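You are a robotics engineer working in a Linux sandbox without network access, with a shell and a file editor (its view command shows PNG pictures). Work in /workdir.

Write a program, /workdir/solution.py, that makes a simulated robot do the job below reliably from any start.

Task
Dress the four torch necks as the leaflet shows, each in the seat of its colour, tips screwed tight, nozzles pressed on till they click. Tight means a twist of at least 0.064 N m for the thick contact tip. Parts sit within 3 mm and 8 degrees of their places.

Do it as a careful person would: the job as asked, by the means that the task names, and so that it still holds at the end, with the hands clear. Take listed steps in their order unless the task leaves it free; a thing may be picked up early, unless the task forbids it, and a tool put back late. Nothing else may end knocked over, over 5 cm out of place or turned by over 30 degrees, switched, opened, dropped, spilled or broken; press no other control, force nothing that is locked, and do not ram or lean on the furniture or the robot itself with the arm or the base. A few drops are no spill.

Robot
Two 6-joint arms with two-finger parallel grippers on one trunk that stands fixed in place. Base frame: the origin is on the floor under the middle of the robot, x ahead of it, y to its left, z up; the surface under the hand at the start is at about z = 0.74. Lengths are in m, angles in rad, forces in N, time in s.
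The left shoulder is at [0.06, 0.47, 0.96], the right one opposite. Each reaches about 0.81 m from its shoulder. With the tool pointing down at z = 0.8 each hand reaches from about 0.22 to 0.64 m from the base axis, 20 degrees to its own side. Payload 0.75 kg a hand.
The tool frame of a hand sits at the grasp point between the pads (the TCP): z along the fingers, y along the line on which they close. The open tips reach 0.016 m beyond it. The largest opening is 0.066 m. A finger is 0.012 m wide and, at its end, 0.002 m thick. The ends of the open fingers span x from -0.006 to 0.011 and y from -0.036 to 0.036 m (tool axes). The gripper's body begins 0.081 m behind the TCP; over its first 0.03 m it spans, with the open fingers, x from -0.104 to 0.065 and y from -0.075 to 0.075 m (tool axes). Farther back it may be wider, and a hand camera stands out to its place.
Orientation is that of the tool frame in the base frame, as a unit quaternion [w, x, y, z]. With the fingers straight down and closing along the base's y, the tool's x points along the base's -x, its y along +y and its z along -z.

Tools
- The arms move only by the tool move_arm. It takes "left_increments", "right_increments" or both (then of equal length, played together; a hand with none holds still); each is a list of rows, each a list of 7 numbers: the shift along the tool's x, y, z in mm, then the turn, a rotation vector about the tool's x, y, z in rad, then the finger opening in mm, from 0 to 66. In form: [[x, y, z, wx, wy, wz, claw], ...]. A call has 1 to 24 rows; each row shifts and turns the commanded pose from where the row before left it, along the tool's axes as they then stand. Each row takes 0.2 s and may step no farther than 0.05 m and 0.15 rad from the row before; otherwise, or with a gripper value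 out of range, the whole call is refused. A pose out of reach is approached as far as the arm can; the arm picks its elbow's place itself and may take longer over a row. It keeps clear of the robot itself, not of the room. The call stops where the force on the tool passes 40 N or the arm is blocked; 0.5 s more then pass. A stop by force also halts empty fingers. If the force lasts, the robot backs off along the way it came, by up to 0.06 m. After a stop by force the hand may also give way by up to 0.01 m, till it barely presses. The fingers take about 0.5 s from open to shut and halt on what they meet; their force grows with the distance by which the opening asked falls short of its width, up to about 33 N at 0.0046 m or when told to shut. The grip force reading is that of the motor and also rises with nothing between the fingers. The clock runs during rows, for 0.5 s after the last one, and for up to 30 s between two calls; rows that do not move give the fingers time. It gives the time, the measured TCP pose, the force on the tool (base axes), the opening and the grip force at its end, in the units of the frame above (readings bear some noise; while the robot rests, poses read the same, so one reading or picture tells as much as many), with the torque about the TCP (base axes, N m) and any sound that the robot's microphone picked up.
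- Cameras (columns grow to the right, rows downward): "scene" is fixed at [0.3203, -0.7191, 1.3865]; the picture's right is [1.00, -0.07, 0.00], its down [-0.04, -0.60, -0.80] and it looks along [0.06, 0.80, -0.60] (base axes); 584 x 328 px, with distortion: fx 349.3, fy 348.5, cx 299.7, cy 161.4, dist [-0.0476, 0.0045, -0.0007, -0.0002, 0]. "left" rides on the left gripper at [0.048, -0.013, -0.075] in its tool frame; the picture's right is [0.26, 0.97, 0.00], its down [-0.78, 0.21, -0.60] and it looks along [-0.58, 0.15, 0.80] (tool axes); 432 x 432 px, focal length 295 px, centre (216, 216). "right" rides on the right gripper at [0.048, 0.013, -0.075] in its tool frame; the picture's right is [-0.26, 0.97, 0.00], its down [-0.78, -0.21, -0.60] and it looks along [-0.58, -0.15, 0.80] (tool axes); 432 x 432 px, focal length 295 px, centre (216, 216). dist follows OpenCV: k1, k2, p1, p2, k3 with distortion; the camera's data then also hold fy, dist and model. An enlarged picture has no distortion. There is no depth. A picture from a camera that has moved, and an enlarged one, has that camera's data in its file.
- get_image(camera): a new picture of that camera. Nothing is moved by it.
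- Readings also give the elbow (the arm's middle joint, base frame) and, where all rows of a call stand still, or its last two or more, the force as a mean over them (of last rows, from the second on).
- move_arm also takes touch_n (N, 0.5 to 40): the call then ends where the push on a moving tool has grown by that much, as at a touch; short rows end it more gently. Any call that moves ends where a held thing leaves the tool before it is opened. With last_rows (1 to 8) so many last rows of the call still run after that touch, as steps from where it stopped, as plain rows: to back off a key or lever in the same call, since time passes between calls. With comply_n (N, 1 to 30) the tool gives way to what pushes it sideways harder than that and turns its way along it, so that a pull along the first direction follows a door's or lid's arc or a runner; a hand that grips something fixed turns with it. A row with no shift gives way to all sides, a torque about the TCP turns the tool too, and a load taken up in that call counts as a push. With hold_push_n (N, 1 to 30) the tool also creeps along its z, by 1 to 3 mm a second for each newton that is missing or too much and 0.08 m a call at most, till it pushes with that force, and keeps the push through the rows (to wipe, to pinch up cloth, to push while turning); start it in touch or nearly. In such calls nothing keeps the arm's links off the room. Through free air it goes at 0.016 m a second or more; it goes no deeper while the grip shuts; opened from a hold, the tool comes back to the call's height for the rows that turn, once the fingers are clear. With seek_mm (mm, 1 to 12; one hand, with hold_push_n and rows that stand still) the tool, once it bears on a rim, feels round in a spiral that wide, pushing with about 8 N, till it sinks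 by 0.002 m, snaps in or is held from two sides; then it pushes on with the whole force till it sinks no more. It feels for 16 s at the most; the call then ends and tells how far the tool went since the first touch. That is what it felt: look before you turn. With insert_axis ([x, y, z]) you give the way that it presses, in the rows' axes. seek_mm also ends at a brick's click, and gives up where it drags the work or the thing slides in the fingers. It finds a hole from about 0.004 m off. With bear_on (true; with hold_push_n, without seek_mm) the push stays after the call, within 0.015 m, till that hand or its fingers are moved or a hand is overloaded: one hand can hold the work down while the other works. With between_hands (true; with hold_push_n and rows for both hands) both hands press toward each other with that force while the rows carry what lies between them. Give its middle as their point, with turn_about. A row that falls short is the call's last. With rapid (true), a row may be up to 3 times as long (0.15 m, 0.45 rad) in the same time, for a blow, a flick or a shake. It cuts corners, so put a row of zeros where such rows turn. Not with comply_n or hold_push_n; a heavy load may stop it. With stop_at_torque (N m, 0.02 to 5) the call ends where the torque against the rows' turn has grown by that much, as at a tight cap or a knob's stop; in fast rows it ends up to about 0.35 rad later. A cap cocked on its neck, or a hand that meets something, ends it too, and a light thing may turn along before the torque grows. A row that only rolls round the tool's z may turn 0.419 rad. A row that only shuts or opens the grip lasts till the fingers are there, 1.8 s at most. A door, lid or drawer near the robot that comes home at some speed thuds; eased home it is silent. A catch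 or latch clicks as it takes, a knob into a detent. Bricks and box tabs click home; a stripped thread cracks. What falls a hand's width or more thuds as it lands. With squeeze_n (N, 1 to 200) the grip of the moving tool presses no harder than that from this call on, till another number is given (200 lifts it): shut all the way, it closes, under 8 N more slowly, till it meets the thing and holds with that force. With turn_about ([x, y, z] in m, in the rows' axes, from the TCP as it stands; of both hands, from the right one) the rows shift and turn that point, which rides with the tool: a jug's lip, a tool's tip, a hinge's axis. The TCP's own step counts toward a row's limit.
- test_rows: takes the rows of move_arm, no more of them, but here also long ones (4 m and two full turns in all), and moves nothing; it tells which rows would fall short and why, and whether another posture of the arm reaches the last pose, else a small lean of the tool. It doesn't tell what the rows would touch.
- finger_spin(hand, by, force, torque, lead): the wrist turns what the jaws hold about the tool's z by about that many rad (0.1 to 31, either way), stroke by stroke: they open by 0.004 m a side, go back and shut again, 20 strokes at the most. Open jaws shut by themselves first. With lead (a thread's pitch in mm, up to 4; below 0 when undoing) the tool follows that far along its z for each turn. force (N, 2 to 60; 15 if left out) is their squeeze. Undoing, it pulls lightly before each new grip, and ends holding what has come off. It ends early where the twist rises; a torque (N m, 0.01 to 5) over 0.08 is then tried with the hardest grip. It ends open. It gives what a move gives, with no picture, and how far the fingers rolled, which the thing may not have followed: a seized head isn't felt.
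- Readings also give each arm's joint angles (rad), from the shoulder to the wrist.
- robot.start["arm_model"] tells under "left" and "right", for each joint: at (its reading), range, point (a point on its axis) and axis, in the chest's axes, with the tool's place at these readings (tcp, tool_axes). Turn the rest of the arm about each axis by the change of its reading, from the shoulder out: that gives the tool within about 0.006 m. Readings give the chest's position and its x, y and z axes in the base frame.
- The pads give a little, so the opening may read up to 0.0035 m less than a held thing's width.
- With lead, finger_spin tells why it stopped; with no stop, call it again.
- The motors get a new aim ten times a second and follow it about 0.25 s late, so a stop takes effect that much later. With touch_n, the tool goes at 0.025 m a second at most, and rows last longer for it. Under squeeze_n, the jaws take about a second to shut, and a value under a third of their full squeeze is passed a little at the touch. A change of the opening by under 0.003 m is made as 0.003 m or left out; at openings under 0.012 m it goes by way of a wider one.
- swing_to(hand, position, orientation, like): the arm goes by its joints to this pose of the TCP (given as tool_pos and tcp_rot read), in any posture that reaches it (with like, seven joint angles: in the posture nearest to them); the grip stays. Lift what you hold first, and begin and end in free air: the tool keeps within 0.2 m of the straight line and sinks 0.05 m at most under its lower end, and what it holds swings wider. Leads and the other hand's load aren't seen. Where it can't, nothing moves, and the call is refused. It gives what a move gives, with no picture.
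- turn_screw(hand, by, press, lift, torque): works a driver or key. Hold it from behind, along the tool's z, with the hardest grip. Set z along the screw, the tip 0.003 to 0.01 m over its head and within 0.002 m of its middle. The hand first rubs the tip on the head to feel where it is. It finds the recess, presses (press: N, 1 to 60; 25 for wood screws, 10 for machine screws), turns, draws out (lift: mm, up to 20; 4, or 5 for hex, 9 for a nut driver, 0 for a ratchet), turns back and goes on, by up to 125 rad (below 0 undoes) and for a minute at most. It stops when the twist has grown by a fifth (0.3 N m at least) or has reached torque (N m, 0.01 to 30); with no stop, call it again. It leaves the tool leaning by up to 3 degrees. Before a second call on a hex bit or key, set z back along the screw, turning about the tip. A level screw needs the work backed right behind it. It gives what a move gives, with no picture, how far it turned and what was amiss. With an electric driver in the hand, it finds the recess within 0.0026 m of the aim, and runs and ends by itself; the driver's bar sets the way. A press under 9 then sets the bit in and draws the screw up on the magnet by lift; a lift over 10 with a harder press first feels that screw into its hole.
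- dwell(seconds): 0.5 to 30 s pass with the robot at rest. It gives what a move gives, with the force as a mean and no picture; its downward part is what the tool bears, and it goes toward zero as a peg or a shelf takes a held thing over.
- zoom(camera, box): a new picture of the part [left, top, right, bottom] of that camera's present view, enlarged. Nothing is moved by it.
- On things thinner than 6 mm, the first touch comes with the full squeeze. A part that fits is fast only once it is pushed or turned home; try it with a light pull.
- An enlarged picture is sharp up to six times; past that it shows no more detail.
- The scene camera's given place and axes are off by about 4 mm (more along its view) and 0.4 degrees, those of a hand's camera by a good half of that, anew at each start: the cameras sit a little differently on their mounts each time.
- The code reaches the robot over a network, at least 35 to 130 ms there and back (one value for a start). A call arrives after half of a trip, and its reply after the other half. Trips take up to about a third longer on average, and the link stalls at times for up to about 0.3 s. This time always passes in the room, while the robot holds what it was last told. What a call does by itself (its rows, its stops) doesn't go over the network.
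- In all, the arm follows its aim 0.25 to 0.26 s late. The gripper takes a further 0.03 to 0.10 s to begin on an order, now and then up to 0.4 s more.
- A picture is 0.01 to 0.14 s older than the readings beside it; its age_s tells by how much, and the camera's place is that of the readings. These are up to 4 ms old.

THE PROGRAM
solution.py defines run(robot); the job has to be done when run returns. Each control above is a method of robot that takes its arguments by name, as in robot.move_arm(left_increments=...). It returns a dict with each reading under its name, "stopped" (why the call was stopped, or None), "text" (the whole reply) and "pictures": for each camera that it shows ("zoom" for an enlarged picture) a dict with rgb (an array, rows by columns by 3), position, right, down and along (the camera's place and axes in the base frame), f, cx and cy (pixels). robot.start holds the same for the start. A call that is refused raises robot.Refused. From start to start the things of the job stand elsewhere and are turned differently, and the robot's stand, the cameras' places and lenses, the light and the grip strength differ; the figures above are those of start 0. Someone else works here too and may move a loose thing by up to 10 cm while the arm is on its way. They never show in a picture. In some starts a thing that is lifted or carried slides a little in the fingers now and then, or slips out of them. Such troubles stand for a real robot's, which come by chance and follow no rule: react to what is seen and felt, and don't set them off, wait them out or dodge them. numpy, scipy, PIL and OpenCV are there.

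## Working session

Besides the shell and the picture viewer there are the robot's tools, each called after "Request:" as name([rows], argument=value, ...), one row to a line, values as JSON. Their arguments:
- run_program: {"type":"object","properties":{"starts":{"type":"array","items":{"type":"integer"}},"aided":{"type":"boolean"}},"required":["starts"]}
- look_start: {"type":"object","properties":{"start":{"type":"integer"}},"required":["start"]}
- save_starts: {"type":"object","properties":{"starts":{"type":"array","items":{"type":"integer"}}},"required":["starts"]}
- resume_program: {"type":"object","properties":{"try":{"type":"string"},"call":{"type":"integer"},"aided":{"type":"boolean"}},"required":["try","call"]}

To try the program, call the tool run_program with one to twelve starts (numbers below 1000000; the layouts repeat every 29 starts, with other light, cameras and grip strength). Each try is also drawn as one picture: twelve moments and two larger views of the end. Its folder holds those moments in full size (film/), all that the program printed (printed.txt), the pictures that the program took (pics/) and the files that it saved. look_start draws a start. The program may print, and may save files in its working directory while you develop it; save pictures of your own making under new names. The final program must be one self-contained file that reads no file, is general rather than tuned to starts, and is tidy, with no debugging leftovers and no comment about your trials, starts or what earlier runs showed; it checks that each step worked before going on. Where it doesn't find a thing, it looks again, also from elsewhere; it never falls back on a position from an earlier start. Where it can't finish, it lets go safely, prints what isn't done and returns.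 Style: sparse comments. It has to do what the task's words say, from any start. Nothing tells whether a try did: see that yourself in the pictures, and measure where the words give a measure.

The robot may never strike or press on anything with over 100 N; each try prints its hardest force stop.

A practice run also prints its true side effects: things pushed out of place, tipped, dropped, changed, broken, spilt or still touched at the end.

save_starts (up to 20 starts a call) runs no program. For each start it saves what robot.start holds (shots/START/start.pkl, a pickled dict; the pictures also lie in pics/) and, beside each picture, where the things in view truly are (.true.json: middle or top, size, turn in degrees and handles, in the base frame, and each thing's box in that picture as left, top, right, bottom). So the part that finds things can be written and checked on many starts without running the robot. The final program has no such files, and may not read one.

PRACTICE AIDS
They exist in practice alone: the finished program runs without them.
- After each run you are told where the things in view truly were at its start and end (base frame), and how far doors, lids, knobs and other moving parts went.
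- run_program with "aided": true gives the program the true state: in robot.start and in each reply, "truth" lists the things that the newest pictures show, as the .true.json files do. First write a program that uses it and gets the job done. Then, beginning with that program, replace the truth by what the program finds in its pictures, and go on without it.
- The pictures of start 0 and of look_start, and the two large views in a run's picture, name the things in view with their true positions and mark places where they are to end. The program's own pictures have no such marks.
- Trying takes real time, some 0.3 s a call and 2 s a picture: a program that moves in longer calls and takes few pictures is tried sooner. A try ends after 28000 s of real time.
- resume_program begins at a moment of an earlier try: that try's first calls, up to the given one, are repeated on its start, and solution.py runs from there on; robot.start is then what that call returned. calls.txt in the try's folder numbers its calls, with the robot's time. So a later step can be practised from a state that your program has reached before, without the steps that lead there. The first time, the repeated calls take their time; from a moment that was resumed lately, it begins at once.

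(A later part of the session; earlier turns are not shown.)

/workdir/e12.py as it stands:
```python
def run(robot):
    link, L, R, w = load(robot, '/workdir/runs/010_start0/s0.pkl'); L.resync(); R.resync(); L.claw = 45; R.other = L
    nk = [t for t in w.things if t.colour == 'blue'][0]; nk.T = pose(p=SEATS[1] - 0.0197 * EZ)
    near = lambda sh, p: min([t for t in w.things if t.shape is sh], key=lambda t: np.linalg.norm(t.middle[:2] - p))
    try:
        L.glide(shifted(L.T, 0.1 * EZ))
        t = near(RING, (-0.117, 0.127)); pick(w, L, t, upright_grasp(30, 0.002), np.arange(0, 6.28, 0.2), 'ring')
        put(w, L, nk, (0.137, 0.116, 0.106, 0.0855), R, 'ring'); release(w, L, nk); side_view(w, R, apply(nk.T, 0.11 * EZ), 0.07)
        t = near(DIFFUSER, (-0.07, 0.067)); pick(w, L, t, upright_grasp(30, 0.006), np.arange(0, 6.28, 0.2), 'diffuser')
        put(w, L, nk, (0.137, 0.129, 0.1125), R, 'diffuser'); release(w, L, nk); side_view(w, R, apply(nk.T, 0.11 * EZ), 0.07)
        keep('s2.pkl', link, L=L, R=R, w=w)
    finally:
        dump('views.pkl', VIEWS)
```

View /workdir/v/a.png

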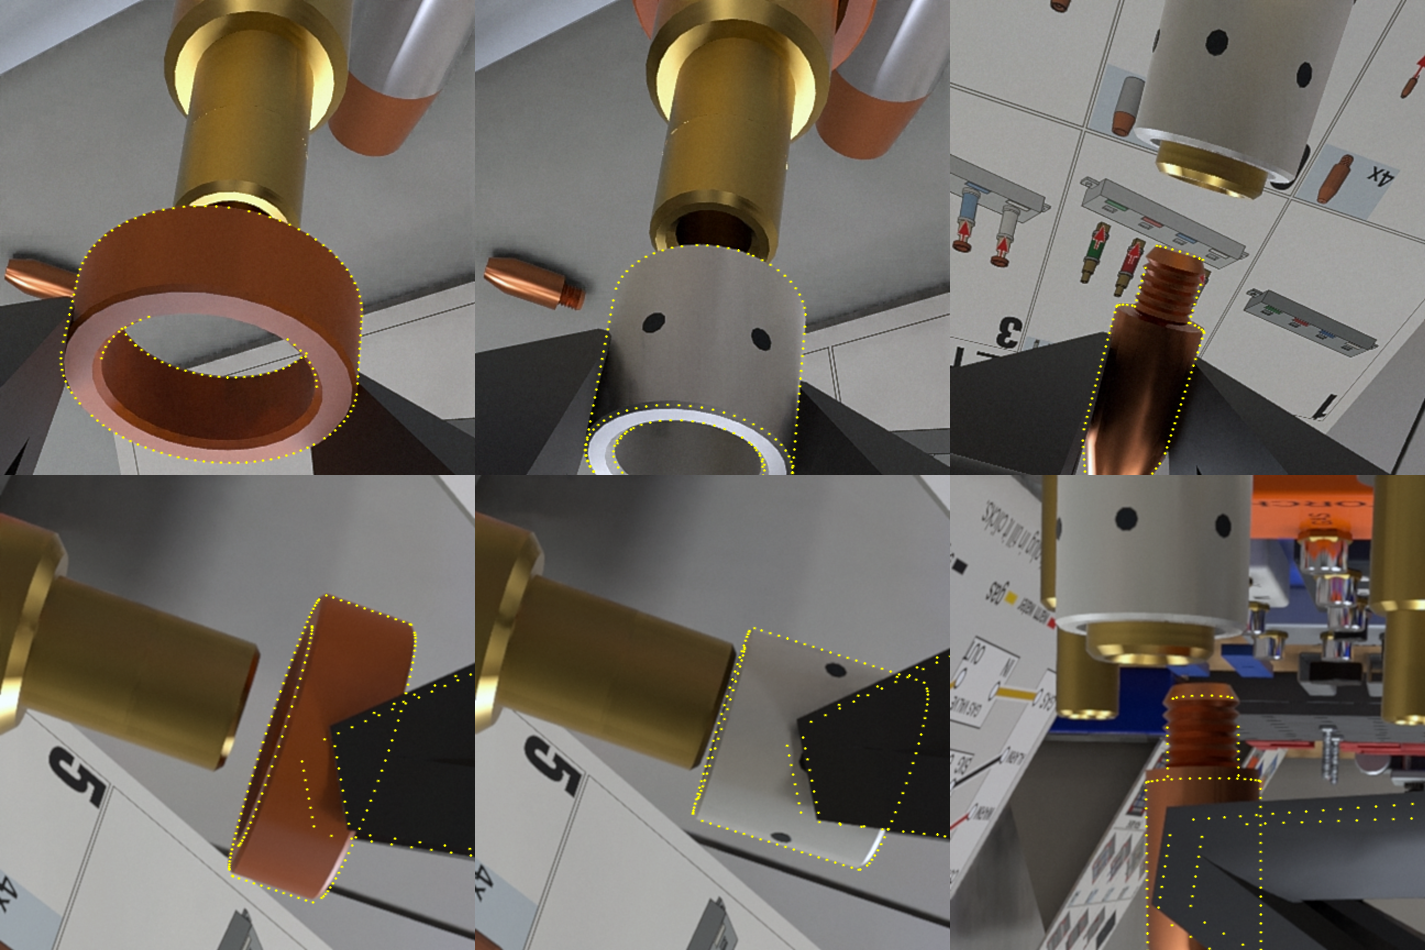

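```bash
cd /workdir; wc -l src/*.py x1.py x2.py e12.py e13.py off.py; cat mk; cat src/kin.py src/arm.py
```

```text
  199 src/arm.py
   68 src/bench.py
   45 src/dev.py
  128 src/kin.py
   69 src/parts.py
   42 src/plan.py
  168 src/shapes.py
  178 src/view.py
   57 src/world.py
  134 x1.py
   91 x2.py
   13 e12.py
   41 e13.py
   29 off.py
 1262 total
#!/bin/bash
cd /workdir
S=""; for m in kin view shapes world arm bench parts plan skills job; do [ -f src/$m.py ] && S="$S src/$m.py"; done
cat $S src/dev.py > lib.py
cat lib.py "$@" > solution.py; python -m py_compile solution.py
import numpy as np
import cv2
from scipy.spatial import ConvexHull
from scipy.spatial.transform import Rotation

HANDS = ("left", "right")
SIGN = {"left": np.array([-1, 1, 1, -1, 1, -1.0]), "right": np.ones(6)}
SHOULDER = {"left": np.array([0.06, 0.47, 0.96]), "right": np.array([0.06, -0.47, 0.96])}
Q_LOW = np.array([-3.05, -1.81, 0.04, -3.05, -1.83, -3.05])
Q_HIGH = np.array([3.05, 1.22, 3.10, 3.05, 2.19, 3.05])
ELBOW_X, UPPER, FORE, HAND = 0.0595, 0.3, 0.3, 0.1998
EX, EY, EZ = np.eye(3)


def unit(v):
    return np.asarray(v, float) / np.linalg.norm(v)


def rot(v):
    return cv2.Rodrigues(np.asarray(v, float))[0]


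def rotvec(R):
    v = np.array([R[2, 1] - R[1, 2], R[0, 2] - R[2, 0], R[1, 0] - R[0, 1]]) / 2
    s, c = np.sqrt(v @ v), (R[0, 0] + R[1, 1] + R[2, 2] - 1) / 2
    if c < -0.99:
        return Rotation.from_matrix(R).as_rotvec()
    return v * (np.arctan2(s, c) / s if s > 1e-9 else 1)


def ry(a):
    c, s = np.cos(a), np.sin(a)
    return np.array([[c, 0, s], [0, 1, 0], [-s, 0, c]])


def rz(a):
    c, s = np.cos(a), np.sin(a)
    return np.array([[c, -s, 0], [s, c, 0], [0, 0, 1]])


def wrap(a, period=2 * np.pi):
    return (a + period / 2) % period - period / 2


def pose(R=np.eye(3), p=(0, 0, 0)):
    T = np.eye(4)
    T[:3, :3], T[:3, 3] = R, p
    return T


def inv(T):
    return pose(T[:3, :3].T, -T[:3, :3].T @ T[:3, 3])


def apply(T, X):
    return np.asarray(X) @ T[:3, :3].T + T[:3, 3]


def shifted(T, d):
    return pose(T[:3, :3], T[:3, 3] + d)


def nudged(T, x):
    """T turned about its own origin by x[3:] and shifted by x[:3], in the outer axes."""
    return pose(rot(x[3:6]) @ T[:3, :3], T[:3, 3] + x[:3])


def offset(A, B):
    """The nudge that takes pose A to pose B."""
    return np.concatenate([B[:3, 3] - A[:3, 3], rotvec(B[:3, :3] @ A[:3, :3].T)])


def chain(hand, q):
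    """Frames after each joint, then the tool frame."""
    R, p, out = rz(q[0]), SHOULDER[hand], []
    out.append((R, p))
    R = R @ ry(q[1])
    out.append((R, p))
    p = p + R @ (ELBOW_X, 0, UPPER)
    R = R @ ry(q[2])
    out.append((R, p))
    p = p + R[:, 2] * FORE
    R = R @ rz(q[3])
    out.append((R, p))
    R = R @ ry(q[4])
    out.append((R, p))
    R = R @ rz(q[5])
    out.append((R, p))
    out.append((R, p + R[:, 2] * HAND))
    return out


def fk(hand, q):
    return pose(*chain(hand, q)[-1])


def jacobian(hand, q, point=(0, 0, 0)):
    """How a point of the tool moves with each joint."""
    frames = chain(hand, q)
    p = apply(pose(*frames[-1]), point)
    return np.array([np.cross(R[:, k], p - o) for (R, o), k in zip(frames, (2, 1, 1, 2, 1, 2))]).T


def ik_all(hand, T, slack=0.004):
    w = T[:3, 3] - T[:3, 2] * HAND - SHOULDER[hand]
    a = np.hypot(ELBOW_X, UPPER)
    d = np.linalg.norm(w)
    if not 0.12 < d < a + FORE - slack:
        return []
    bend = np.pi - np.arccos((a * a + FORE ** 2 - d * d) / (2 * a * FORE))
    lean = np.arctan2(ELBOW_X, UPPER)
    q0 = np.arctan2(w[1], w[0])
    q1 = np.arctan2(np.hypot(w[0], w[1]), w[2]) - np.arctan2(FORE * np.sin(bend), a + FORE * np.cos(bend)) - lean
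    q2 = bend + lean
    W = (rz(q0) @ ry(q1 + q2)).T @ T[:3, :3]
    q3, q4, q5 = np.arctan2(W[1, 2], W[0, 2]), np.arccos(np.clip(W[2, 2], -1, 1)), np.arctan2(W[2, 1], -W[2, 0])
    both = (np.array([q0, q1, q2, q3, q4, q5]), np.array([q0, q1, q2, wrap(q3 + np.pi), -q4, wrap(q5 + np.pi)]))
    return [q for q in both if np.all(q > Q_LOW) and np.all(q < Q_HIGH)]


def ik(hand, T, near, slack=0.004):
    qs = ik_all(hand, T, slack)
    return min(qs, key=lambda q: np.abs(q - near).sum()) if qs else None


def aim(azimuth, tilt, roll=0.0):
    """Tool axes: fingers down, leaned by tilt toward the azimuth, then rolled about their own length."""
    return rz(azimuth) @ ry(np.pi - tilt) @ rz(roll)


class Link:
    """The robot and its newest readings."""

    def __init__(self, robot):
        self.robot, self.now = robot, robot.start

    def call(self, name, **args):
        reply = getattr(self.robot, name)(**args)
        if "clock" in reply:
            self.now = reply
        return reply


def gravity_torques(hand, q):
    c = chain(hand, q)
    masses = ((1, 0.8, (0.02, 0, 0.2)), (2, 0.75, (0, 0, 0.17)), (5, 0.75, (-0.008, 0, 0.09)))
    out = np.zeros(6)
    for j in (1, 2, 4):
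        arm = sum(m * (c[k][1] + c[k][0] @ p - c[j][1]) for k, m, p in masses if k >= j)
        out[j] = 9.81 * (arm[0] * c[j][0][1, 1] - arm[1] * c[j][0][0, 1])
    return out


class Arm:
    """One arm. Joint vectors are readings; poses are true ones in the world frame, by way of the calibration."""

    # Spread of the errors: joint offsets, base pose, tool pose, sag of shoulder, elbow and wrist.
    SPREAD = np.array([.02, .01, .01, .06, .03, .06, .04, .04, .004, .008, .008, .1,
                       .001, .001, .001, .003, .003, .003, .0003, .001, .001])
    SLACK = np.radians([0.28, 0.72, 0.4, 0.15, 0.15, 0.2])
    DEAD = np.radians([0.04, 0.05, 0.06, 0.12, 0.12, 0.3])
    TRUST = np.array([0.8, 0.8, 0.7, 0.4, 0.4, 0.4])
    STIFFNESS = np.array([110, 250, 220, 80, 95, 30])
    DROOP = np.radians([0, 0.7, -0.1, 0.3, 0, 0])

    def __init__(self, link, hand):
        self.link, self.hand = link, hand
        self.origin, self.errors, self.sights = np.eye(4), np.zeros(len(self.SPREAD)), []
        self.given_mount = inv(self.read_pose()) @ View(link.now["pictures"][hand]).given
        self.mount = self.given_mount
        self.claw, self.held = 66.0, None
        self.resync()

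    def reading(self, name):
        return self.link.now[f"{self.hand}_{name}"]

    def read_pose(self):
        return pose(Rotation.from_quat(np.roll(self.reading("tcp_rot"), -1)).as_matrix(), self.reading("tool_pos"))

    def joints_at(self, T):
        rough = np.delete(self.reading("joint angles"), 2) * SIGN[self.hand]
        q = ik(self.hand, T, rough, 0)
        return q if q is not None and np.abs(q - rough).max() < 0.03 else rough

    @property
    def q(self):
        return self.joints_at(self.read_pose())

    @property
    def T(self):
        return self.model(self.q)

    @property
    def shoulder(self):
        return apply(self.origin, SHOULDER[self.hand] + self.errors[6:9])

    def resync(self, lead=0):
        """Infers the commanded joints from the readings and from how far each command leads its joint."""
        self.droop = self.DROOP.copy()
        self.cmd = self.q - self.droop + lead

    def base(self, x):
        s = SHOULDER[self.hand]
        return self.origin @ nudged(pose(p=s), x[6:12]) @ pose(p=-s)

    def bend(self, q, x):
        return x[:6] + gravity_torques(self.hand, q) * (0, x[18], x[19], 0, x[20], 0)

    def model(self, q, x=None):
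        x = self.errors if x is None else x
        return self.base(x) @ fk(self.hand, q + self.bend(q, x)) @ nudged(np.eye(4), x[12:18])

    def reach(self, T, near=None, slack=0.004):
        """The readings at which the tool is truly at T, or None."""
        x = self.errors
        q = ik(self.hand, inv(self.base(x)) @ T @ inv(nudged(np.eye(4), x[12:18])), self.q if near is None else near, slack)
        return None if q is None else q - self.bend(q, x)

    def calibrate(self, q, camera, information):
        """Takes in a camera pose that was fitted to the fixtures and fits the arm's errors anew."""
        floor = np.diag([3e-4] * 3 + [1e-3] * 3) ** 2
        weight = np.linalg.cholesky(np.linalg.inv(np.linalg.inv(information + 1e-3 * np.eye(6)) + floor)).T
        self.sights = self.sights[:12] + self.sights[12:][-20:] + [(q, camera, weight)]

        def residuals(x):
            return np.concatenate([w @ offset(C, self.model(s, x) @ self.mount) for s, C, w in self.sights])
        first = len(self.sights) < 4
        self.errors = solve(lambda x: residuals(x) / 2.5, self.errors, self.SPREAD * 2.5, 0, 1, 4 if first else 2, first)[0]

    def picture(self, box=None, gain=None):
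        if box is None:
            pic = self.link.call("get_image", camera=self.hand)["pictures"][self.hand]
        else:
            pic = self.link.call("zoom", camera=self.hand, box=[float(b) for b in box])["pictures"]["zoom"]
        view = View(pic, gain=gain)
        view.q = self.joints_at(view.given @ inv(self.given_mount))
        view.opening, view.arm = self.reading("opening"), self
        view.T = self.mount
        for side in (-1, 1):
            view.block(finger_corners(view.opening, side, FINGER[:4]))
        view.T = self.model(view.q) @ self.mount
        return view

    def fit_mount(self, views):
        """Places the camera on the hand by the edges of the own fingers."""
        x = np.zeros(6)
        for reach in (12, 8, 5, 3, 2):
            found = []
            for v in views:
                E = finger_edges(v.opening)
                i, uv, n = v.find_edges(E, reach, nudged(self.given_mount, x), False)
                found.append((v, E[i, :3], uv, n))

            def residuals(y):
                T = nudged(self.given_mount, y)
                return np.concatenate([((v.project(X, T) - uv) * n).sum(1) for v, X, uv, n in found])
            x, r, _ = solve(residuals, x, [0.0015] * 3 + [0.003] * 3, 0, max(0.5, reach / 3), 2)
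        self.mount = nudged(self.given_mount, x)
        return np.mean(np.abs(r) < 0.6)

    def send(self, path, **options):
        """Plays a list of commanded joint vectors; tells why it stopped, if it did."""
        poses = [fk(self.hand, q) for q in [self.cmd] + list(path)]
        steps = [inv(a) @ b for a, b in zip(poses, poses[1:])]
        rows = [[*(1e3 * D[:3, 3]).tolist(), *rotvec(D[:3, :3]).tolist(), float(self.claw)] for D in steps]
        for i in range(0, len(rows), 24):
            self.reply = self.link.call("move_arm", **{f"{self.hand}_increments": rows[i:i + 24]}, **options)
            if self.reply["stopped"]:
                self.cmd, self.droop = self.q, self.DROOP.copy()
                return self.reply["stopped"]
        self.cmd = path[-1]
        return None

    def follow(self, targets, step=0.045, turn=0.14, rest=1, force=None, point=(0, 0, 0), **options):
        """Leads the joints through these readings, with their friction allowed for.

        In touch with something, force is what a point of the tool is to exert at the end.
        """
        path, last, start = [], self.cmd, self.q
        at, lead = start, np.clip(last - start + self.droop, -self.SLACK, self.SLACK)
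        for q in targets:
            move = np.where(np.abs(q - at) > self.DEAD, q - at, 0)
            at, lead = at + move, np.where(move != 0, self.SLACK * np.sign(move), lead)
            goal = at - self.droop + lead
            if force is not None:
                goal += (force @ self.base(self.errors)[:3, :3]) @ jacobian(self.hand, at, point) / self.STIFFNESS
            path += between(self.hand, last, goal, step, turn)
            last = goal
        stopped = self.send(path + [last] * rest, **options)
        if not stopped and force is None:
            if np.abs(np.diff([start] + list(targets), axis=0)).sum(0).max() > 0.3:
                self.resync(lead)
            else:
                seen = self.cmd - self.q + self.droop
                slid = (self.q - start) * np.sign(lead) > 3 * self.DEAD
                self.droop += self.TRUST * (np.where(slid, lead, np.clip(seen, -self.SLACK, self.SLACK)) - seen)
        return stopped

    def glide(self, T, step=0.02, **options):
        """Moves the tool to T along a straight line."""
        A, q, targets = self.T, self.q, []
        d = offset(A, T)
        n = int(max(np.linalg.norm(d[:3]) / max(step, 0.01), np.linalg.norm(d[3:]) / 0.12)) + 1
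        for i in range(1, n + 1):
            q = self.reach(nudged(A, d * i / n), q, 0.001)
            if q is None:
                return "out of reach"
            targets.append(q)
        return self.follow(targets, step * 1.5, **options)

    def grip(self, opening, **options):
        self.claw = float(np.clip(1e3 * opening, 0, 66))
        self.send([self.cmd] * 2, **options)
        return self.reading("opening")


def between(hand, a, b, step, turn):
    """Joint vectors from a to b whose tool poses are at most a step and a turn apart."""
    n = 1
    while True:
        path = [a + (b - a) * i / n for i in range(n + 1)]
        poses = [fk(hand, q) for q in path]
        d = np.array([offset(A, B) for A, B in zip(poses, poses[1:])])
        over = max(np.linalg.norm(d[:, :3], axis=1).max() / step, np.linalg.norm(d[:, 3:], axis=1).max() / turn)
        if over <= 1:
            return path[1:]
        n = max(n + 1, int(n * over))
```

```bash
cd /workdir; cat src/view.py src/shapes.py src/world.py
```

```text
BRIGHT, DARK, COLOURED, ANY, WARM = range(5)


class View:
    """A picture with its lens; T is the camera's pose, blocked marks pixels that show the own fingers."""

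    def __init__(self, pic, T=None, gain=None):
        raw = np.asarray(pic["rgb"], np.float32)
        self.gain = self.grey_gain(raw) if gain is None else gain
        self.rgb = raw * self.gain
        self.h, self.w = raw.shape[:2]
        self.f = np.array([pic["f"], pic.get("fy", pic["f"])], float)
        self.c = np.array([pic["cx"], pic["cy"]], float)
        self.dist = np.asarray(pic["dist"], float) if pic.get("dist") is not None else None
        axes = np.column_stack([pic["right"], pic["down"], pic["along"]])
        self.given = pose(Rotation.from_matrix(axes).as_matrix(), pic["position"])
        self.T = self.given if T is None else T
        self.blocked = np.zeros((self.h, self.w), np.uint8)

    @staticmethod
    def grey_gain(raw):
        px = raw[::3, ::3].reshape(-1, 3)
        px = px[(px.min(1) > 70) & (px.max(1) < 245) & (np.ptp(px, axis=1) < 0.25 * px.max(1))]
        if len(px) < 200:
            return np.ones(3, np.float32)
        return (1 / np.median(px / px.mean(1, keepdims=True), axis=0)).astype(np.float32)

    def project(self, X, T=None):
        T = self.T if T is None else T
        P = (np.asarray(X, float) - T[:3, 3]) @ T[:3, :3]
        xy = P[..., :2] / np.maximum(P[..., 2:], 1e-3)
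        if self.dist is not None:
            k1, k2, p1, p2, k3 = self.dist
            x, y = np.clip(xy[..., 0], -2, 2), np.clip(xy[..., 1], -2, 2)
            r2 = x * x + y * y
            g = 1 + r2 * (k1 + r2 * (k2 + r2 * k3))
            xy = np.stack([x * g + 2 * p1 * x * y + p2 * (r2 + 2 * x * x),
                           y * g + p1 * (r2 + 2 * y * y) + 2 * p2 * x * y], -1)
        return xy * self.f + self.c

    def rays(self, uv):
        uv = np.asarray(uv, float)
        xy = (uv - self.c) / self.f
        if self.dist is not None:
            xy = cv2.undistortPoints(xy.reshape(-1, 1, 2), np.eye(3), self.dist).reshape(uv.shape)
        return np.concatenate([xy, np.ones_like(xy[..., :1])], -1) @ self.T[:3, :3].T

    def on_plane(self, uv, z):
        d = self.rays(uv)
        return self.T[:3, 3] + d * (z - self.T[2, 3]) / np.minimum(d[..., 2:], -1e-3)

    def depth(self, X):
        return (np.asarray(X) - self.T[:3, 3]) @ self.T[:3, 2]

    def sample(self, img, uv, border=cv2.BORDER_REPLICATE):
        m = np.clip(uv - 0.5, -1e4, 1e4).astype(np.float32).reshape(len(uv), -1, 2)
        out = cv2.remap(img, m, None, cv2.INTER_LINEAR, borderMode=border)
        return out.reshape(uv.shape[:-1] + img.shape[2:])

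    def block(self, X):
        hull = cv2.convexHull(np.clip(self.project(X), -2e4, 2e4).astype(np.int32))
        cv2.fillConvexPoly(self.blocked, hull, 1)
        cv2.polylines(self.blocked, [hull], True, 1, int(self.f[0] / 60) + 1)

    def free(self, uv, masked=True):
        u, v = uv[..., 0], uv[..., 1]
        inside = (u > 2) & (v > 2) & (u < self.w - 2) & (v < self.h - 2)
        if not masked:
            return inside
        return inside & (self.blocked[np.clip(v, 0, self.h - 1).astype(int), np.clip(u, 0, self.w - 1).astype(int)] == 0)

    def find_edges(self, E, reach, T=None, masked=True):
        """Looks across each model edge point for the picture's edge: indices, places, normals."""
        X, tangent, out, kind = E[:, :3], E[:, 3:6], E[:, 6:9], E[:, 9]
        uv = self.project(X, T)
        along = self.project(X + 1e-4 * tangent, T) - uv
        along /= np.linalg.norm(along, axis=1, keepdims=True) + 1e-12
        normal = np.column_stack([along[:, 1], -along[:, 0]])
        normal *= np.where(((self.project(X + 1e-4 * out, T) - uv) * normal).sum(1) < 0, -1, 1)[:, None]
        idx = np.flatnonzero(self.free(uv, masked))
        if not len(idx):
            return idx, np.zeros((0, 2)), np.zeros((0, 2))
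        uv, along, normal, kind = uv[idx], along[idx], normal[idx], kind[idx, None]
        s = np.arange(-np.ceil(reach) - 2.5, np.ceil(reach) + 2.6, 0.5)
        grid = (uv[:, None, None] + s[None, :, None, None] * normal[:, None, None]
                + np.array([-1.2, 0, 1.2])[None, None, :, None] * along[:, None, None])
        p = self.sample(self.rgb, grid).mean(2)
        p = np.concatenate([p, np.ptp(p, axis=2, keepdims=True)], 2)
        g = (p[:, :-4] + p[:, 1:-3] - p[:, 3:-1] - p[:, 4:]) / 3
        s = s[2:-2]
        lum = g[..., :3].mean(2)
        g = np.select([kind == BRIGHT, kind == DARK, kind == COLOURED, kind == WARM],
                      [lum, -lum, g[..., 3], g[..., 0] - g[..., 2]], np.sqrt((g[..., :3] ** 2).mean(2)))
        peak = (g[:, 1:-1] >= g[:, :-2]) & (g[:, 1:-1] > g[:, 2:])
        score = peak * np.sqrt(np.maximum(g[:, 1:-1], 0)) * np.exp(-0.5 * (s[1:-1] / reach) ** 2)
        k = score.argmax(1) + 1
        rows = np.arange(len(k))
        a, b, c = g[rows, k - 1], g[rows, k], g[rows, k + 1]
        found = uv + (s[k] + 0.25 * (a - c) / np.minimum(a - 2 * b + c, -1e-6))[:, None] * normal
        ok = (score.max(1) > 0) & (b > 3.5) & self.free(found, masked)
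        return idx[ok], found[ok], normal[ok]


def edge_rows(X, tangent, out, kind):
    E = np.empty((len(X), 10))
    E[:, :3], E[:, 3:6], E[:, 6:9], E[:, 9] = X, tangent, out, kind
    return E


def moved(T, E):
    R = T[:3, :3].T
    return np.column_stack([apply(T, E[:, :3]), E[:, 3:6] @ R, E[:, 6:9] @ R, E[:, 9]])


def line_edge(a, b, out, kind, n):
    a, b = np.asarray(a, float), np.asarray(b, float)
    return edge_rows(a + np.outer((np.arange(n) + 0.8) / (n + 0.6), b - a), unit(b - a), out, kind)


def circle_edge(centre, r, kind, n, way=1):
    a = (np.arange(n) + 0.5) * 2 * np.pi / n
    e = np.column_stack([np.cos(a), np.sin(a), 0 * a])
    return edge_rows(centre + r * e, np.cross(EZ, e), way * e, kind)


def rect_edge(centre, hx, hy, kind, nx, ny):
    c = np.asarray(centre, float)
    return np.vstack([line_edge(c + (s * hx, -hy, 0), c + (s * hx, hy, 0), s * EX, kind, ny) for s in (-1, 1)]
                     + [line_edge(c + (-hx, s * hy, 0), c + (hx, s * hy, 0), s * EY, kind, nx) for s in (-1, 1)])


def box_outline(lo, hi, eye, kind, counts, foot=True):
    """The outline of an axis-parallel box as seen from eye."""
    ends, out = np.array([lo, hi], float), []
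    facing = np.array([eye < ends[0], eye > ends[1]])
    for k in range(3):
        i, j = (k + 1) % 3, (k + 2) % 3
        for si in (0, 1):
            for sj in (0, 1):
                if facing[si, i] != facing[sj, j]:
                    a, b, n = np.zeros(3), np.zeros(3), np.zeros(3)
                    a[[i, j, k]] = ends[si, i], ends[sj, j], ends[0, k]
                    b[[i, j, k]] = ends[si, i], ends[sj, j], ends[1, k]
                    n[[i, j]] = 2 * si - 1, 2 * sj - 1
                    if foot or n[2] >= 0:
                        out.append(line_edge(a, b, n, kind, counts[k]))
    return np.vstack(out) if out else np.zeros((0, 10))


def behind_box(X, eye, lo, hi):
    d = X - eye
    d = np.where(np.abs(d) < 1e-9, 1e-9, d)
    t = np.sort(np.stack([(np.add(lo, 5e-4) - eye) / d, (np.subtract(hi, 5e-4) - eye) / d]), axis=0)
    return np.maximum(t[0].max(-1), 0) < np.minimum(t[1].min(-1), 1)


def behind_post(X, eye, xy, r, z0, z1):
    d = X - eye
    dz = np.where(np.abs(d[..., 2]) < 1e-9, 1e-9, d[..., 2])
    ta, tb = (z0 - eye[2]) / dz, (z1 - eye[2]) / dz
    lo, hi = np.maximum(np.minimum(ta, tb), 0), np.minimum(np.maximum(ta, tb), 1)
    e = np.asarray(xy) - eye[:2]
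    t = np.clip(d[..., :2] @ e / np.maximum((d[..., :2] ** 2).sum(-1), 1e-12), lo, np.maximum(lo, hi))
    return (lo < hi) & (np.linalg.norm(t[..., None] * d[..., :2] - e, axis=-1) < r)


def solve(residuals, x, sigma, x0, scale, steps=4, plain=False):
    """Robust Gauss-Newton with a Gaussian prior; gives x, the residuals and the information."""
    x, sigma = np.array(x, float), np.asarray(sigma, float)
    for _ in range(steps):
        r = residuals(x)
        J = np.column_stack([(residuals(x + 1e-6 * e) - r) / 1e-6 for e in np.eye(len(x))])
        w = np.ones(len(r)) / scale ** 2 / (1 if plain else (1 + (r / scale) ** 2) ** 2)
        H = J.T @ (J * w[:, None])
        x -= np.linalg.solve(H + np.diag(sigma ** -2), J.T @ (w * r) + (x - x0) / sigma ** 2)
    return x, residuals(x), H


# The world frame has the base's heights, its origin under the middle of the rail and y along the rail.
TABLE = 0.74
RAIL_TOP = 0.7715
RAIL = np.array([(-0.035, -0.145, TABLE), (0.035, 0.145, RAIL_TOP)])
TIP_REST = np.array([(-0.1289, -0.0949, TABLE), (-0.1011, 0.0949, 0.7516)])
HOLDER = np.array([(-0.1997, 0.2176, TABLE), (0.0797, 0.2725, 0.7628)])
SEATS = np.array([(0, 0.072 * (1.5 - i), RAIL_TOP) for i in range(4)])
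LABELS = SEATS + (-0.0254, 0, 0.0006)


def fixture_edges(eye):
    E = [box_outline(*TIP_REST, eye, COLOURED, (6, 24, 3)), box_outline(*HOLDER, eye, DARK, (24, 6, 3), False),
         rect_edge((0, 0, RAIL_TOP), *RAIL[1, :2], ANY, 8, 20)]
    for i in range(4):
        E += [rect_edge(LABELS[i], 0.0076, 0.0201, DARK, 3, 7), rect_edge(LABELS[i], 0.0057, 0.0182, BRIGHT, 3, 7),
              rect_edge(SEATS[i], 0.0075, 0.0097, DARK, 4, 4),
              circle_edge(np.array((-0.115, 0.048 * (1.5 - i), TIP_REST[1, 2])), 0.004, DARK, 10)]
    return np.vstack(E)


class Shape:
    """A body of revolution about z, with the origin at its lower end. Sizes are given in mm.

    profile: corners (r, z, look of the face that follows), round the section with the body on the left;
    posts: cylinders (r, z0, z1) that enclose it; marks: circles (r, z, outward r, outward z, look) on its faces.
    """

    def __init__(self, name, profile, posts, marks=()):
        self.name = name
        self.corners = 1e-3 * np.array([p[:2] for p in profile], float)
        self.looks = [p[2] for p in profile]
        self.posts = 1e-3 * np.array(posts, float)
        self.marks = marks
        self.radius, self.length = self.corners.max(0)
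        d = np.roll(self.corners, -1, 0) - self.corners
        self.normals = np.column_stack([d[:, 1], -d[:, 0]]) / np.linalg.norm(d, axis=1)[:, None]
        section = np.zeros((int(self.length * 1e4) + 12, int(self.radius * 1e4) + 12), np.uint8)
        cv2.fillPoly(section, [np.round(self.corners * 1e4 + (0, 5)).astype(np.int32)], 1)
        self.section = cv2.erode(section, np.ones((5, 5), np.uint8))
        self.shell = np.vstack([circle_edge(z * EZ, r, 0, 12)[:, :3] for r, z0, z1 in self.posts
                                for z in np.linspace(z0, z1, int((z1 - z0) / 0.009) + 2)])

    def distance(self, P):
        rho, z = np.hypot(P[..., 0], P[..., 1]), P[..., 2]
        out = np.inf
        for r, z0, z1 in self.posts:
            a, b = rho - r, np.maximum(z0 - z, z - z1)
            out = np.minimum(out, np.hypot(np.maximum(a, 0), np.maximum(b, 0)) + np.minimum(np.maximum(a, b), 0))
        return out

    def hides(self, X, eye):
        d = eye - X
        steps = np.arange(0.001, np.hypot(self.length, 2 * self.radius), 0.001)
        P = X[:, None] + steps[:, None] * (d / np.linalg.norm(d, axis=1)[:, None])[:, None]
        rows = np.clip(P[..., 2] * 1e4 + 5, 0, len(self.section) - 1).astype(int)
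        cols = np.minimum(np.hypot(P[..., 0], P[..., 1]) * 1e4, self.section.shape[1] - 1).astype(int)
        return self.section[rows, cols].any(1)

    def edges(self, eye, pitch):
        """The outline and the marks as seen from eye, in the body's frame."""
        E, far, side = [np.zeros((0, 10))], max(np.hypot(eye[0], eye[1]), 1e-6), np.arctan2(eye[1], eye[0])

        def ring(r, z, out, look):
            C = circle_edge(z * EZ, r, look, max(8, int(2 * np.pi * r / pitch)))
            radial = C[:, 6:9].copy()
            C[:, 6:9] = out[0] * radial + out[1] * EZ
            return C, lambda n: ((n[0] * radial + n[1] * EZ) * (eye - C[:, :3])).sum(1) > 0

        for k, ((r, z), n, look) in enumerate(zip(self.corners, self.normals, self.looks)):
            (r1, z1), before = self.corners[(k + 1) % len(self.corners)], self.normals[k - 1]
            if look is not None and n[0] > 0.5 and z1 - z > 0.003:
                c = (r - (eye[2] - z) * n[1] / n[0]) / far
                for a in (side - np.arccos(c), side + np.arccos(c)) if abs(c) < 0.97 else ():
                    e = rz(a)[:, 0]
                    E.append(line_edge(r * e + z * EZ, r1 * e + z1 * EZ, e, look, int((z1 - z) / pitch) + 1))
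            if look is not None and r > 0.002 and before[0] * n[1] - before[1] * n[0] > 0.3:
                C, facing = ring(r, z, before + n, look)
                E.append(C[facing(before) != facing(n)])
        for r, z, dr, dz, look in self.marks:
            C, facing = ring(1e-3 * r, 1e-3 * z, (dr, dz), look)
            E.append(C[facing((abs(dz), abs(dr)))])
        E = np.vstack(E)
        return E[~self.hides(E[:, :3], eye)]


NECK = Shape("neck", [(0, 0, None), (7, 0, None), (7, 19.9, None), (14, 19.9, ANY), (14, 26.9, ANY), (12, 29, ANY),
                      (12, 79, None), (14, 79, ANY), (14, 85, ANY), (10.5, 85, WARM), (10.5, 110.5, WARM),
                      (9, 112, WARM), (6.72, 112, WARM), (6.72, 133, WARM), (5.7, 134, WARM), (0, 134, None)],
             [(11, 0, 20), (14, 20, 28), (12, 28, 79), (14, 79, 85), (10.5, 85, 112), (6.8, 112, 134)],
             [(10.5, 85.1, 0, -1, WARM), (5.7, 134, 1, 0, ANY), (4.8, 134, -1, 0, ANY), (14, 26.9, 1, 0, ANY),
              (12, 29.1, 0, -1, COLOURED)])
RING = Shape("ring", [(11.8, 0, WARM), (14.5, 0, WARM), (15, 0.5, WARM), (15, 9.5, WARM), (14.5, 10, WARM),
                      (11.8, 10, None), (11, 9.2, WARM), (11, 0.8, WARM)], [(15, 0, 10)])
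DIFFUSER = Shape("diffuser", [(8, 0, ANY), (9.7, 0, ANY), (10.1, 0.4, ANY), (10.1, 18.7, BRIGHT), (9.7, 19.1, BRIGHT),
                              (8, 19.1, None), (7.2, 18.3, BRIGHT), (7.2, 0.8, None)], [(10.1, 0, 19)],
                 [(10.1, 18.75, 1, 0, BRIGHT), (7.4, 18.5, -1, 0, BRIGHT)])
TIP = Shape("tip", [(0, 0, None), (3.15, 0, WARM), (4, 1.6, None), (3.7, 2.2, WARM), (3.7, 8.5, None), (6, 8.5, WARM),
                    (6, 26.7, WARM), (3.5, 34.5, WARM), (0, 34.5, None)], [(4, 0, 8.5), (6, 8.5, 28), (5, 28, 34.5)])
NOZZLE = Shape("nozzle", [(11.7, 0, None), (13.8, 0, ANY), (13.8, 45.5, WARM), (10, 67.4, WARM), (7.5, 67.4, None),
                          (10.9, 45.5, None), (10.9, 0.8, None)], [(13.8, 0, 52), (12.3, 52, 67.4)],
               [(13.8, 45.5, 0, -1, WARM)])


# A finger's cross-sections in the tool frame: z, the range of x, the range of y beyond half the opening.
FINGER = 1e-3 * np.array([(16, -1.6, 8.4, 0, 2.2), (-20, -14, 17, 3.4, 18.5), (-38, -25, 27, 5.2, 27), (-52, -29, 30, 6.5, 28),
                          (-70, -21, 21, 7, 28)])
# Boxes of the right gripper's body: slide, camera, bracket, wrist.
BODY = 1e-3 * np.array([[(-25, -76, -100), (25, 76, -70)], [(25, 0, -92), (62, 27, -68)],
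                        [(-105, -26, -130), (-25, 26, -81)], [(-36, -32, -215), (28, 32, -100)]])


def finger_corners(opening, side, sections=FINGER):
    return np.array([(x, side * (opening / 2 + y), z) for z, x0, x1, y0, y1 in sections for x in (x0, x1) for y in (y0, y1)])


def finger_edges(opening):
    E = []
    for s in (-1, 1):
        a, b, c, d, e = 1e-3 * np.array([(8, 0, 16.1), (-1.2, 0, 16.1), (-21.1, 5.4, -40), (8.9, 3.4, 14), (16, 17.5, -20)]) \
            * (1, s, 1) + (0, s * opening / 2, 0)
        E += [line_edge(a, b, (0, -s, 1), DARK, 8), line_edge(b, c, (-1, -s, 0), DARK, 24),
              line_edge(d, e, (1, 0.3 * s, 0.5), DARK, 18)]
    return np.vstack(E)


def grid(*ranges):
    """Points on the faces of a box, given as (from, to, largest step) for each axis."""
    axes = [np.linspace(a, b, int(np.ceil(abs(b - a) / step)) + 1) for a, b, step in ranges]
    P = np.stack(np.meshgrid(*axes, indexing="ij"), -1)
    skin = np.ones(P.shape[:3], bool)
    skin[1:-1, 1:-1, 1:-1] = False
    return P[skin]


def finger_shell():
    P = []
    for z in 1e-3 * np.array([16, 13, 9, 5, 0, -6, -13, -20, -28, -36, -44, -52, -61]):
        x0, x1, y0, y1 = (np.interp(-z, -FINGER[:, 0], FINGER[:, k]) for k in (1, 2, 3, 4))
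        x0, x1 = min(x0, -0.004), max(x1, 0.011)
        step = 0.0052 if z > -0.001 else 0.011
        xs, ys = np.linspace(x0, x1, int((x1 - x0) / step) + 2), np.linspace(y0, y1, int((y1 - y0) / step) + 2)
        P += [(x, y, z) for x in xs for y in ys if x in (x0, x1) or y in (y0, y1)]
    return np.array(P)


FINGER_SHELL = finger_shell()
FINGER_PLANES = ConvexHull(finger_corners(0, 1)).equations
BODY_SHELL = np.vstack([grid(*[(a, b, 0.024 if lo[2] < -0.2 else 0.014) for a, b in zip(lo, hi)]) for lo, hi in BODY])


def gripper_shell(hand, opening):
    """Points on the gripper in the tool frame, and the room that each is to keep."""
    finger = FINGER_SHELL + opening / 2 * EY
    P = np.vstack([finger, finger * (1, -1, 1), BODY_SHELL * (1, 1 if hand == "right" else -1, 1)])
    return P, np.clip(0.06 * (0.016 - P[:, 2]), 0, 0.006)


def behind_fingers(X, eye, opening, margin=0.0006):
    hidden = np.zeros(len(X), bool)
    for side in (-1, 1):
        a, b = (P * (1, side, 1) - opening / 2 * EY for P in (eye, X))
        start = FINGER_PLANES[:, :3] @ a + FINGER_PLANES[:, 3] - margin
        slope = (b - a) @ FINGER_PLANES[:, :3].T
        t = -start / np.where(np.abs(slope) < 1e-12, 1e-12, slope)
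        hidden |= np.where(slope < 0, t, 0).max(1) < np.where(slope >= 0, t, 1).min(1)
    return hidden


class Thing:
    """A part: T is its pose in the world, or in the tool frame while it is held."""

    def __init__(self, shape, T, colour=None):
        self.shape, self.T, self.colour = shape, T, colour
        self.placed = False

    @property
    def middle(self):
        return apply(self.T, self.shape.length / 2 * EZ)

    @property
    def upright(self):
        return self.T[2, 2] > 0.9


def box_distance(X, lo, hi):
    d = np.maximum(lo - X, X - hi)
    return np.sqrt((np.maximum(d, 0) ** 2).sum(-1)) + np.minimum(d.max(-1), 0)


class World:
    def __init__(self):
        self.things = []
        self.boxes = [RAIL, TIP_REST, HOLDER]

    def gaps(self, X, skip=(), table=True, within=0.03):
        """The distance of each point from what stands on the table; exact up to within."""
        X = np.asarray(X)
        flat = X.reshape(-1, 3)
        out = np.minimum(flat[:, 2] - TABLE, within) if table else np.full(len(flat), within)
        low = np.flatnonzero(flat[:, 2] < 0.93 + within)
        P, d = flat[low], out[low]
        for lo, hi in self.boxes:
            i = np.flatnonzero(P[:, 2] < hi[2] + within)
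            d[i] = np.minimum(d[i], box_distance(P[i], lo, hi))
        for t in self.things:
            if t not in skip:
                ends = apply(t.T, [(0, 0, 0), (0, 0, t.shape.length)])
                lo, hi = ends.min(0) - t.shape.radius - within, ends.max(0) + t.shape.radius + within
                i = np.flatnonzero((P[:, 1] > lo[1]) & (P[:, 1] < hi[1]) & (P[:, 0] > lo[0]) & (P[:, 0] < hi[0]) & (P[:, 2] < hi[2]))
                if len(i):
                    d[i] = np.minimum(d[i], t.shape.distance(apply(inv(t.T), P[i])))
        out[low] = d
        return out.reshape(X.shape[:-1])

    def hidden(self, X, eye, skip=()):
        out = behind_box(X, eye, *RAIL) | behind_box(X, eye, *HOLDER) | behind_box(X, eye, *TIP_REST)
        for t in self.things:
            if t not in skip:
                A = inv(t.T)
                P, e = apply(A, X), apply(A, eye)
                for r, z0, z1 in t.shape.posts:
                    out |= behind_post(P, e, (0, 0), r + 0.0005, z0, z1)
        return out
```

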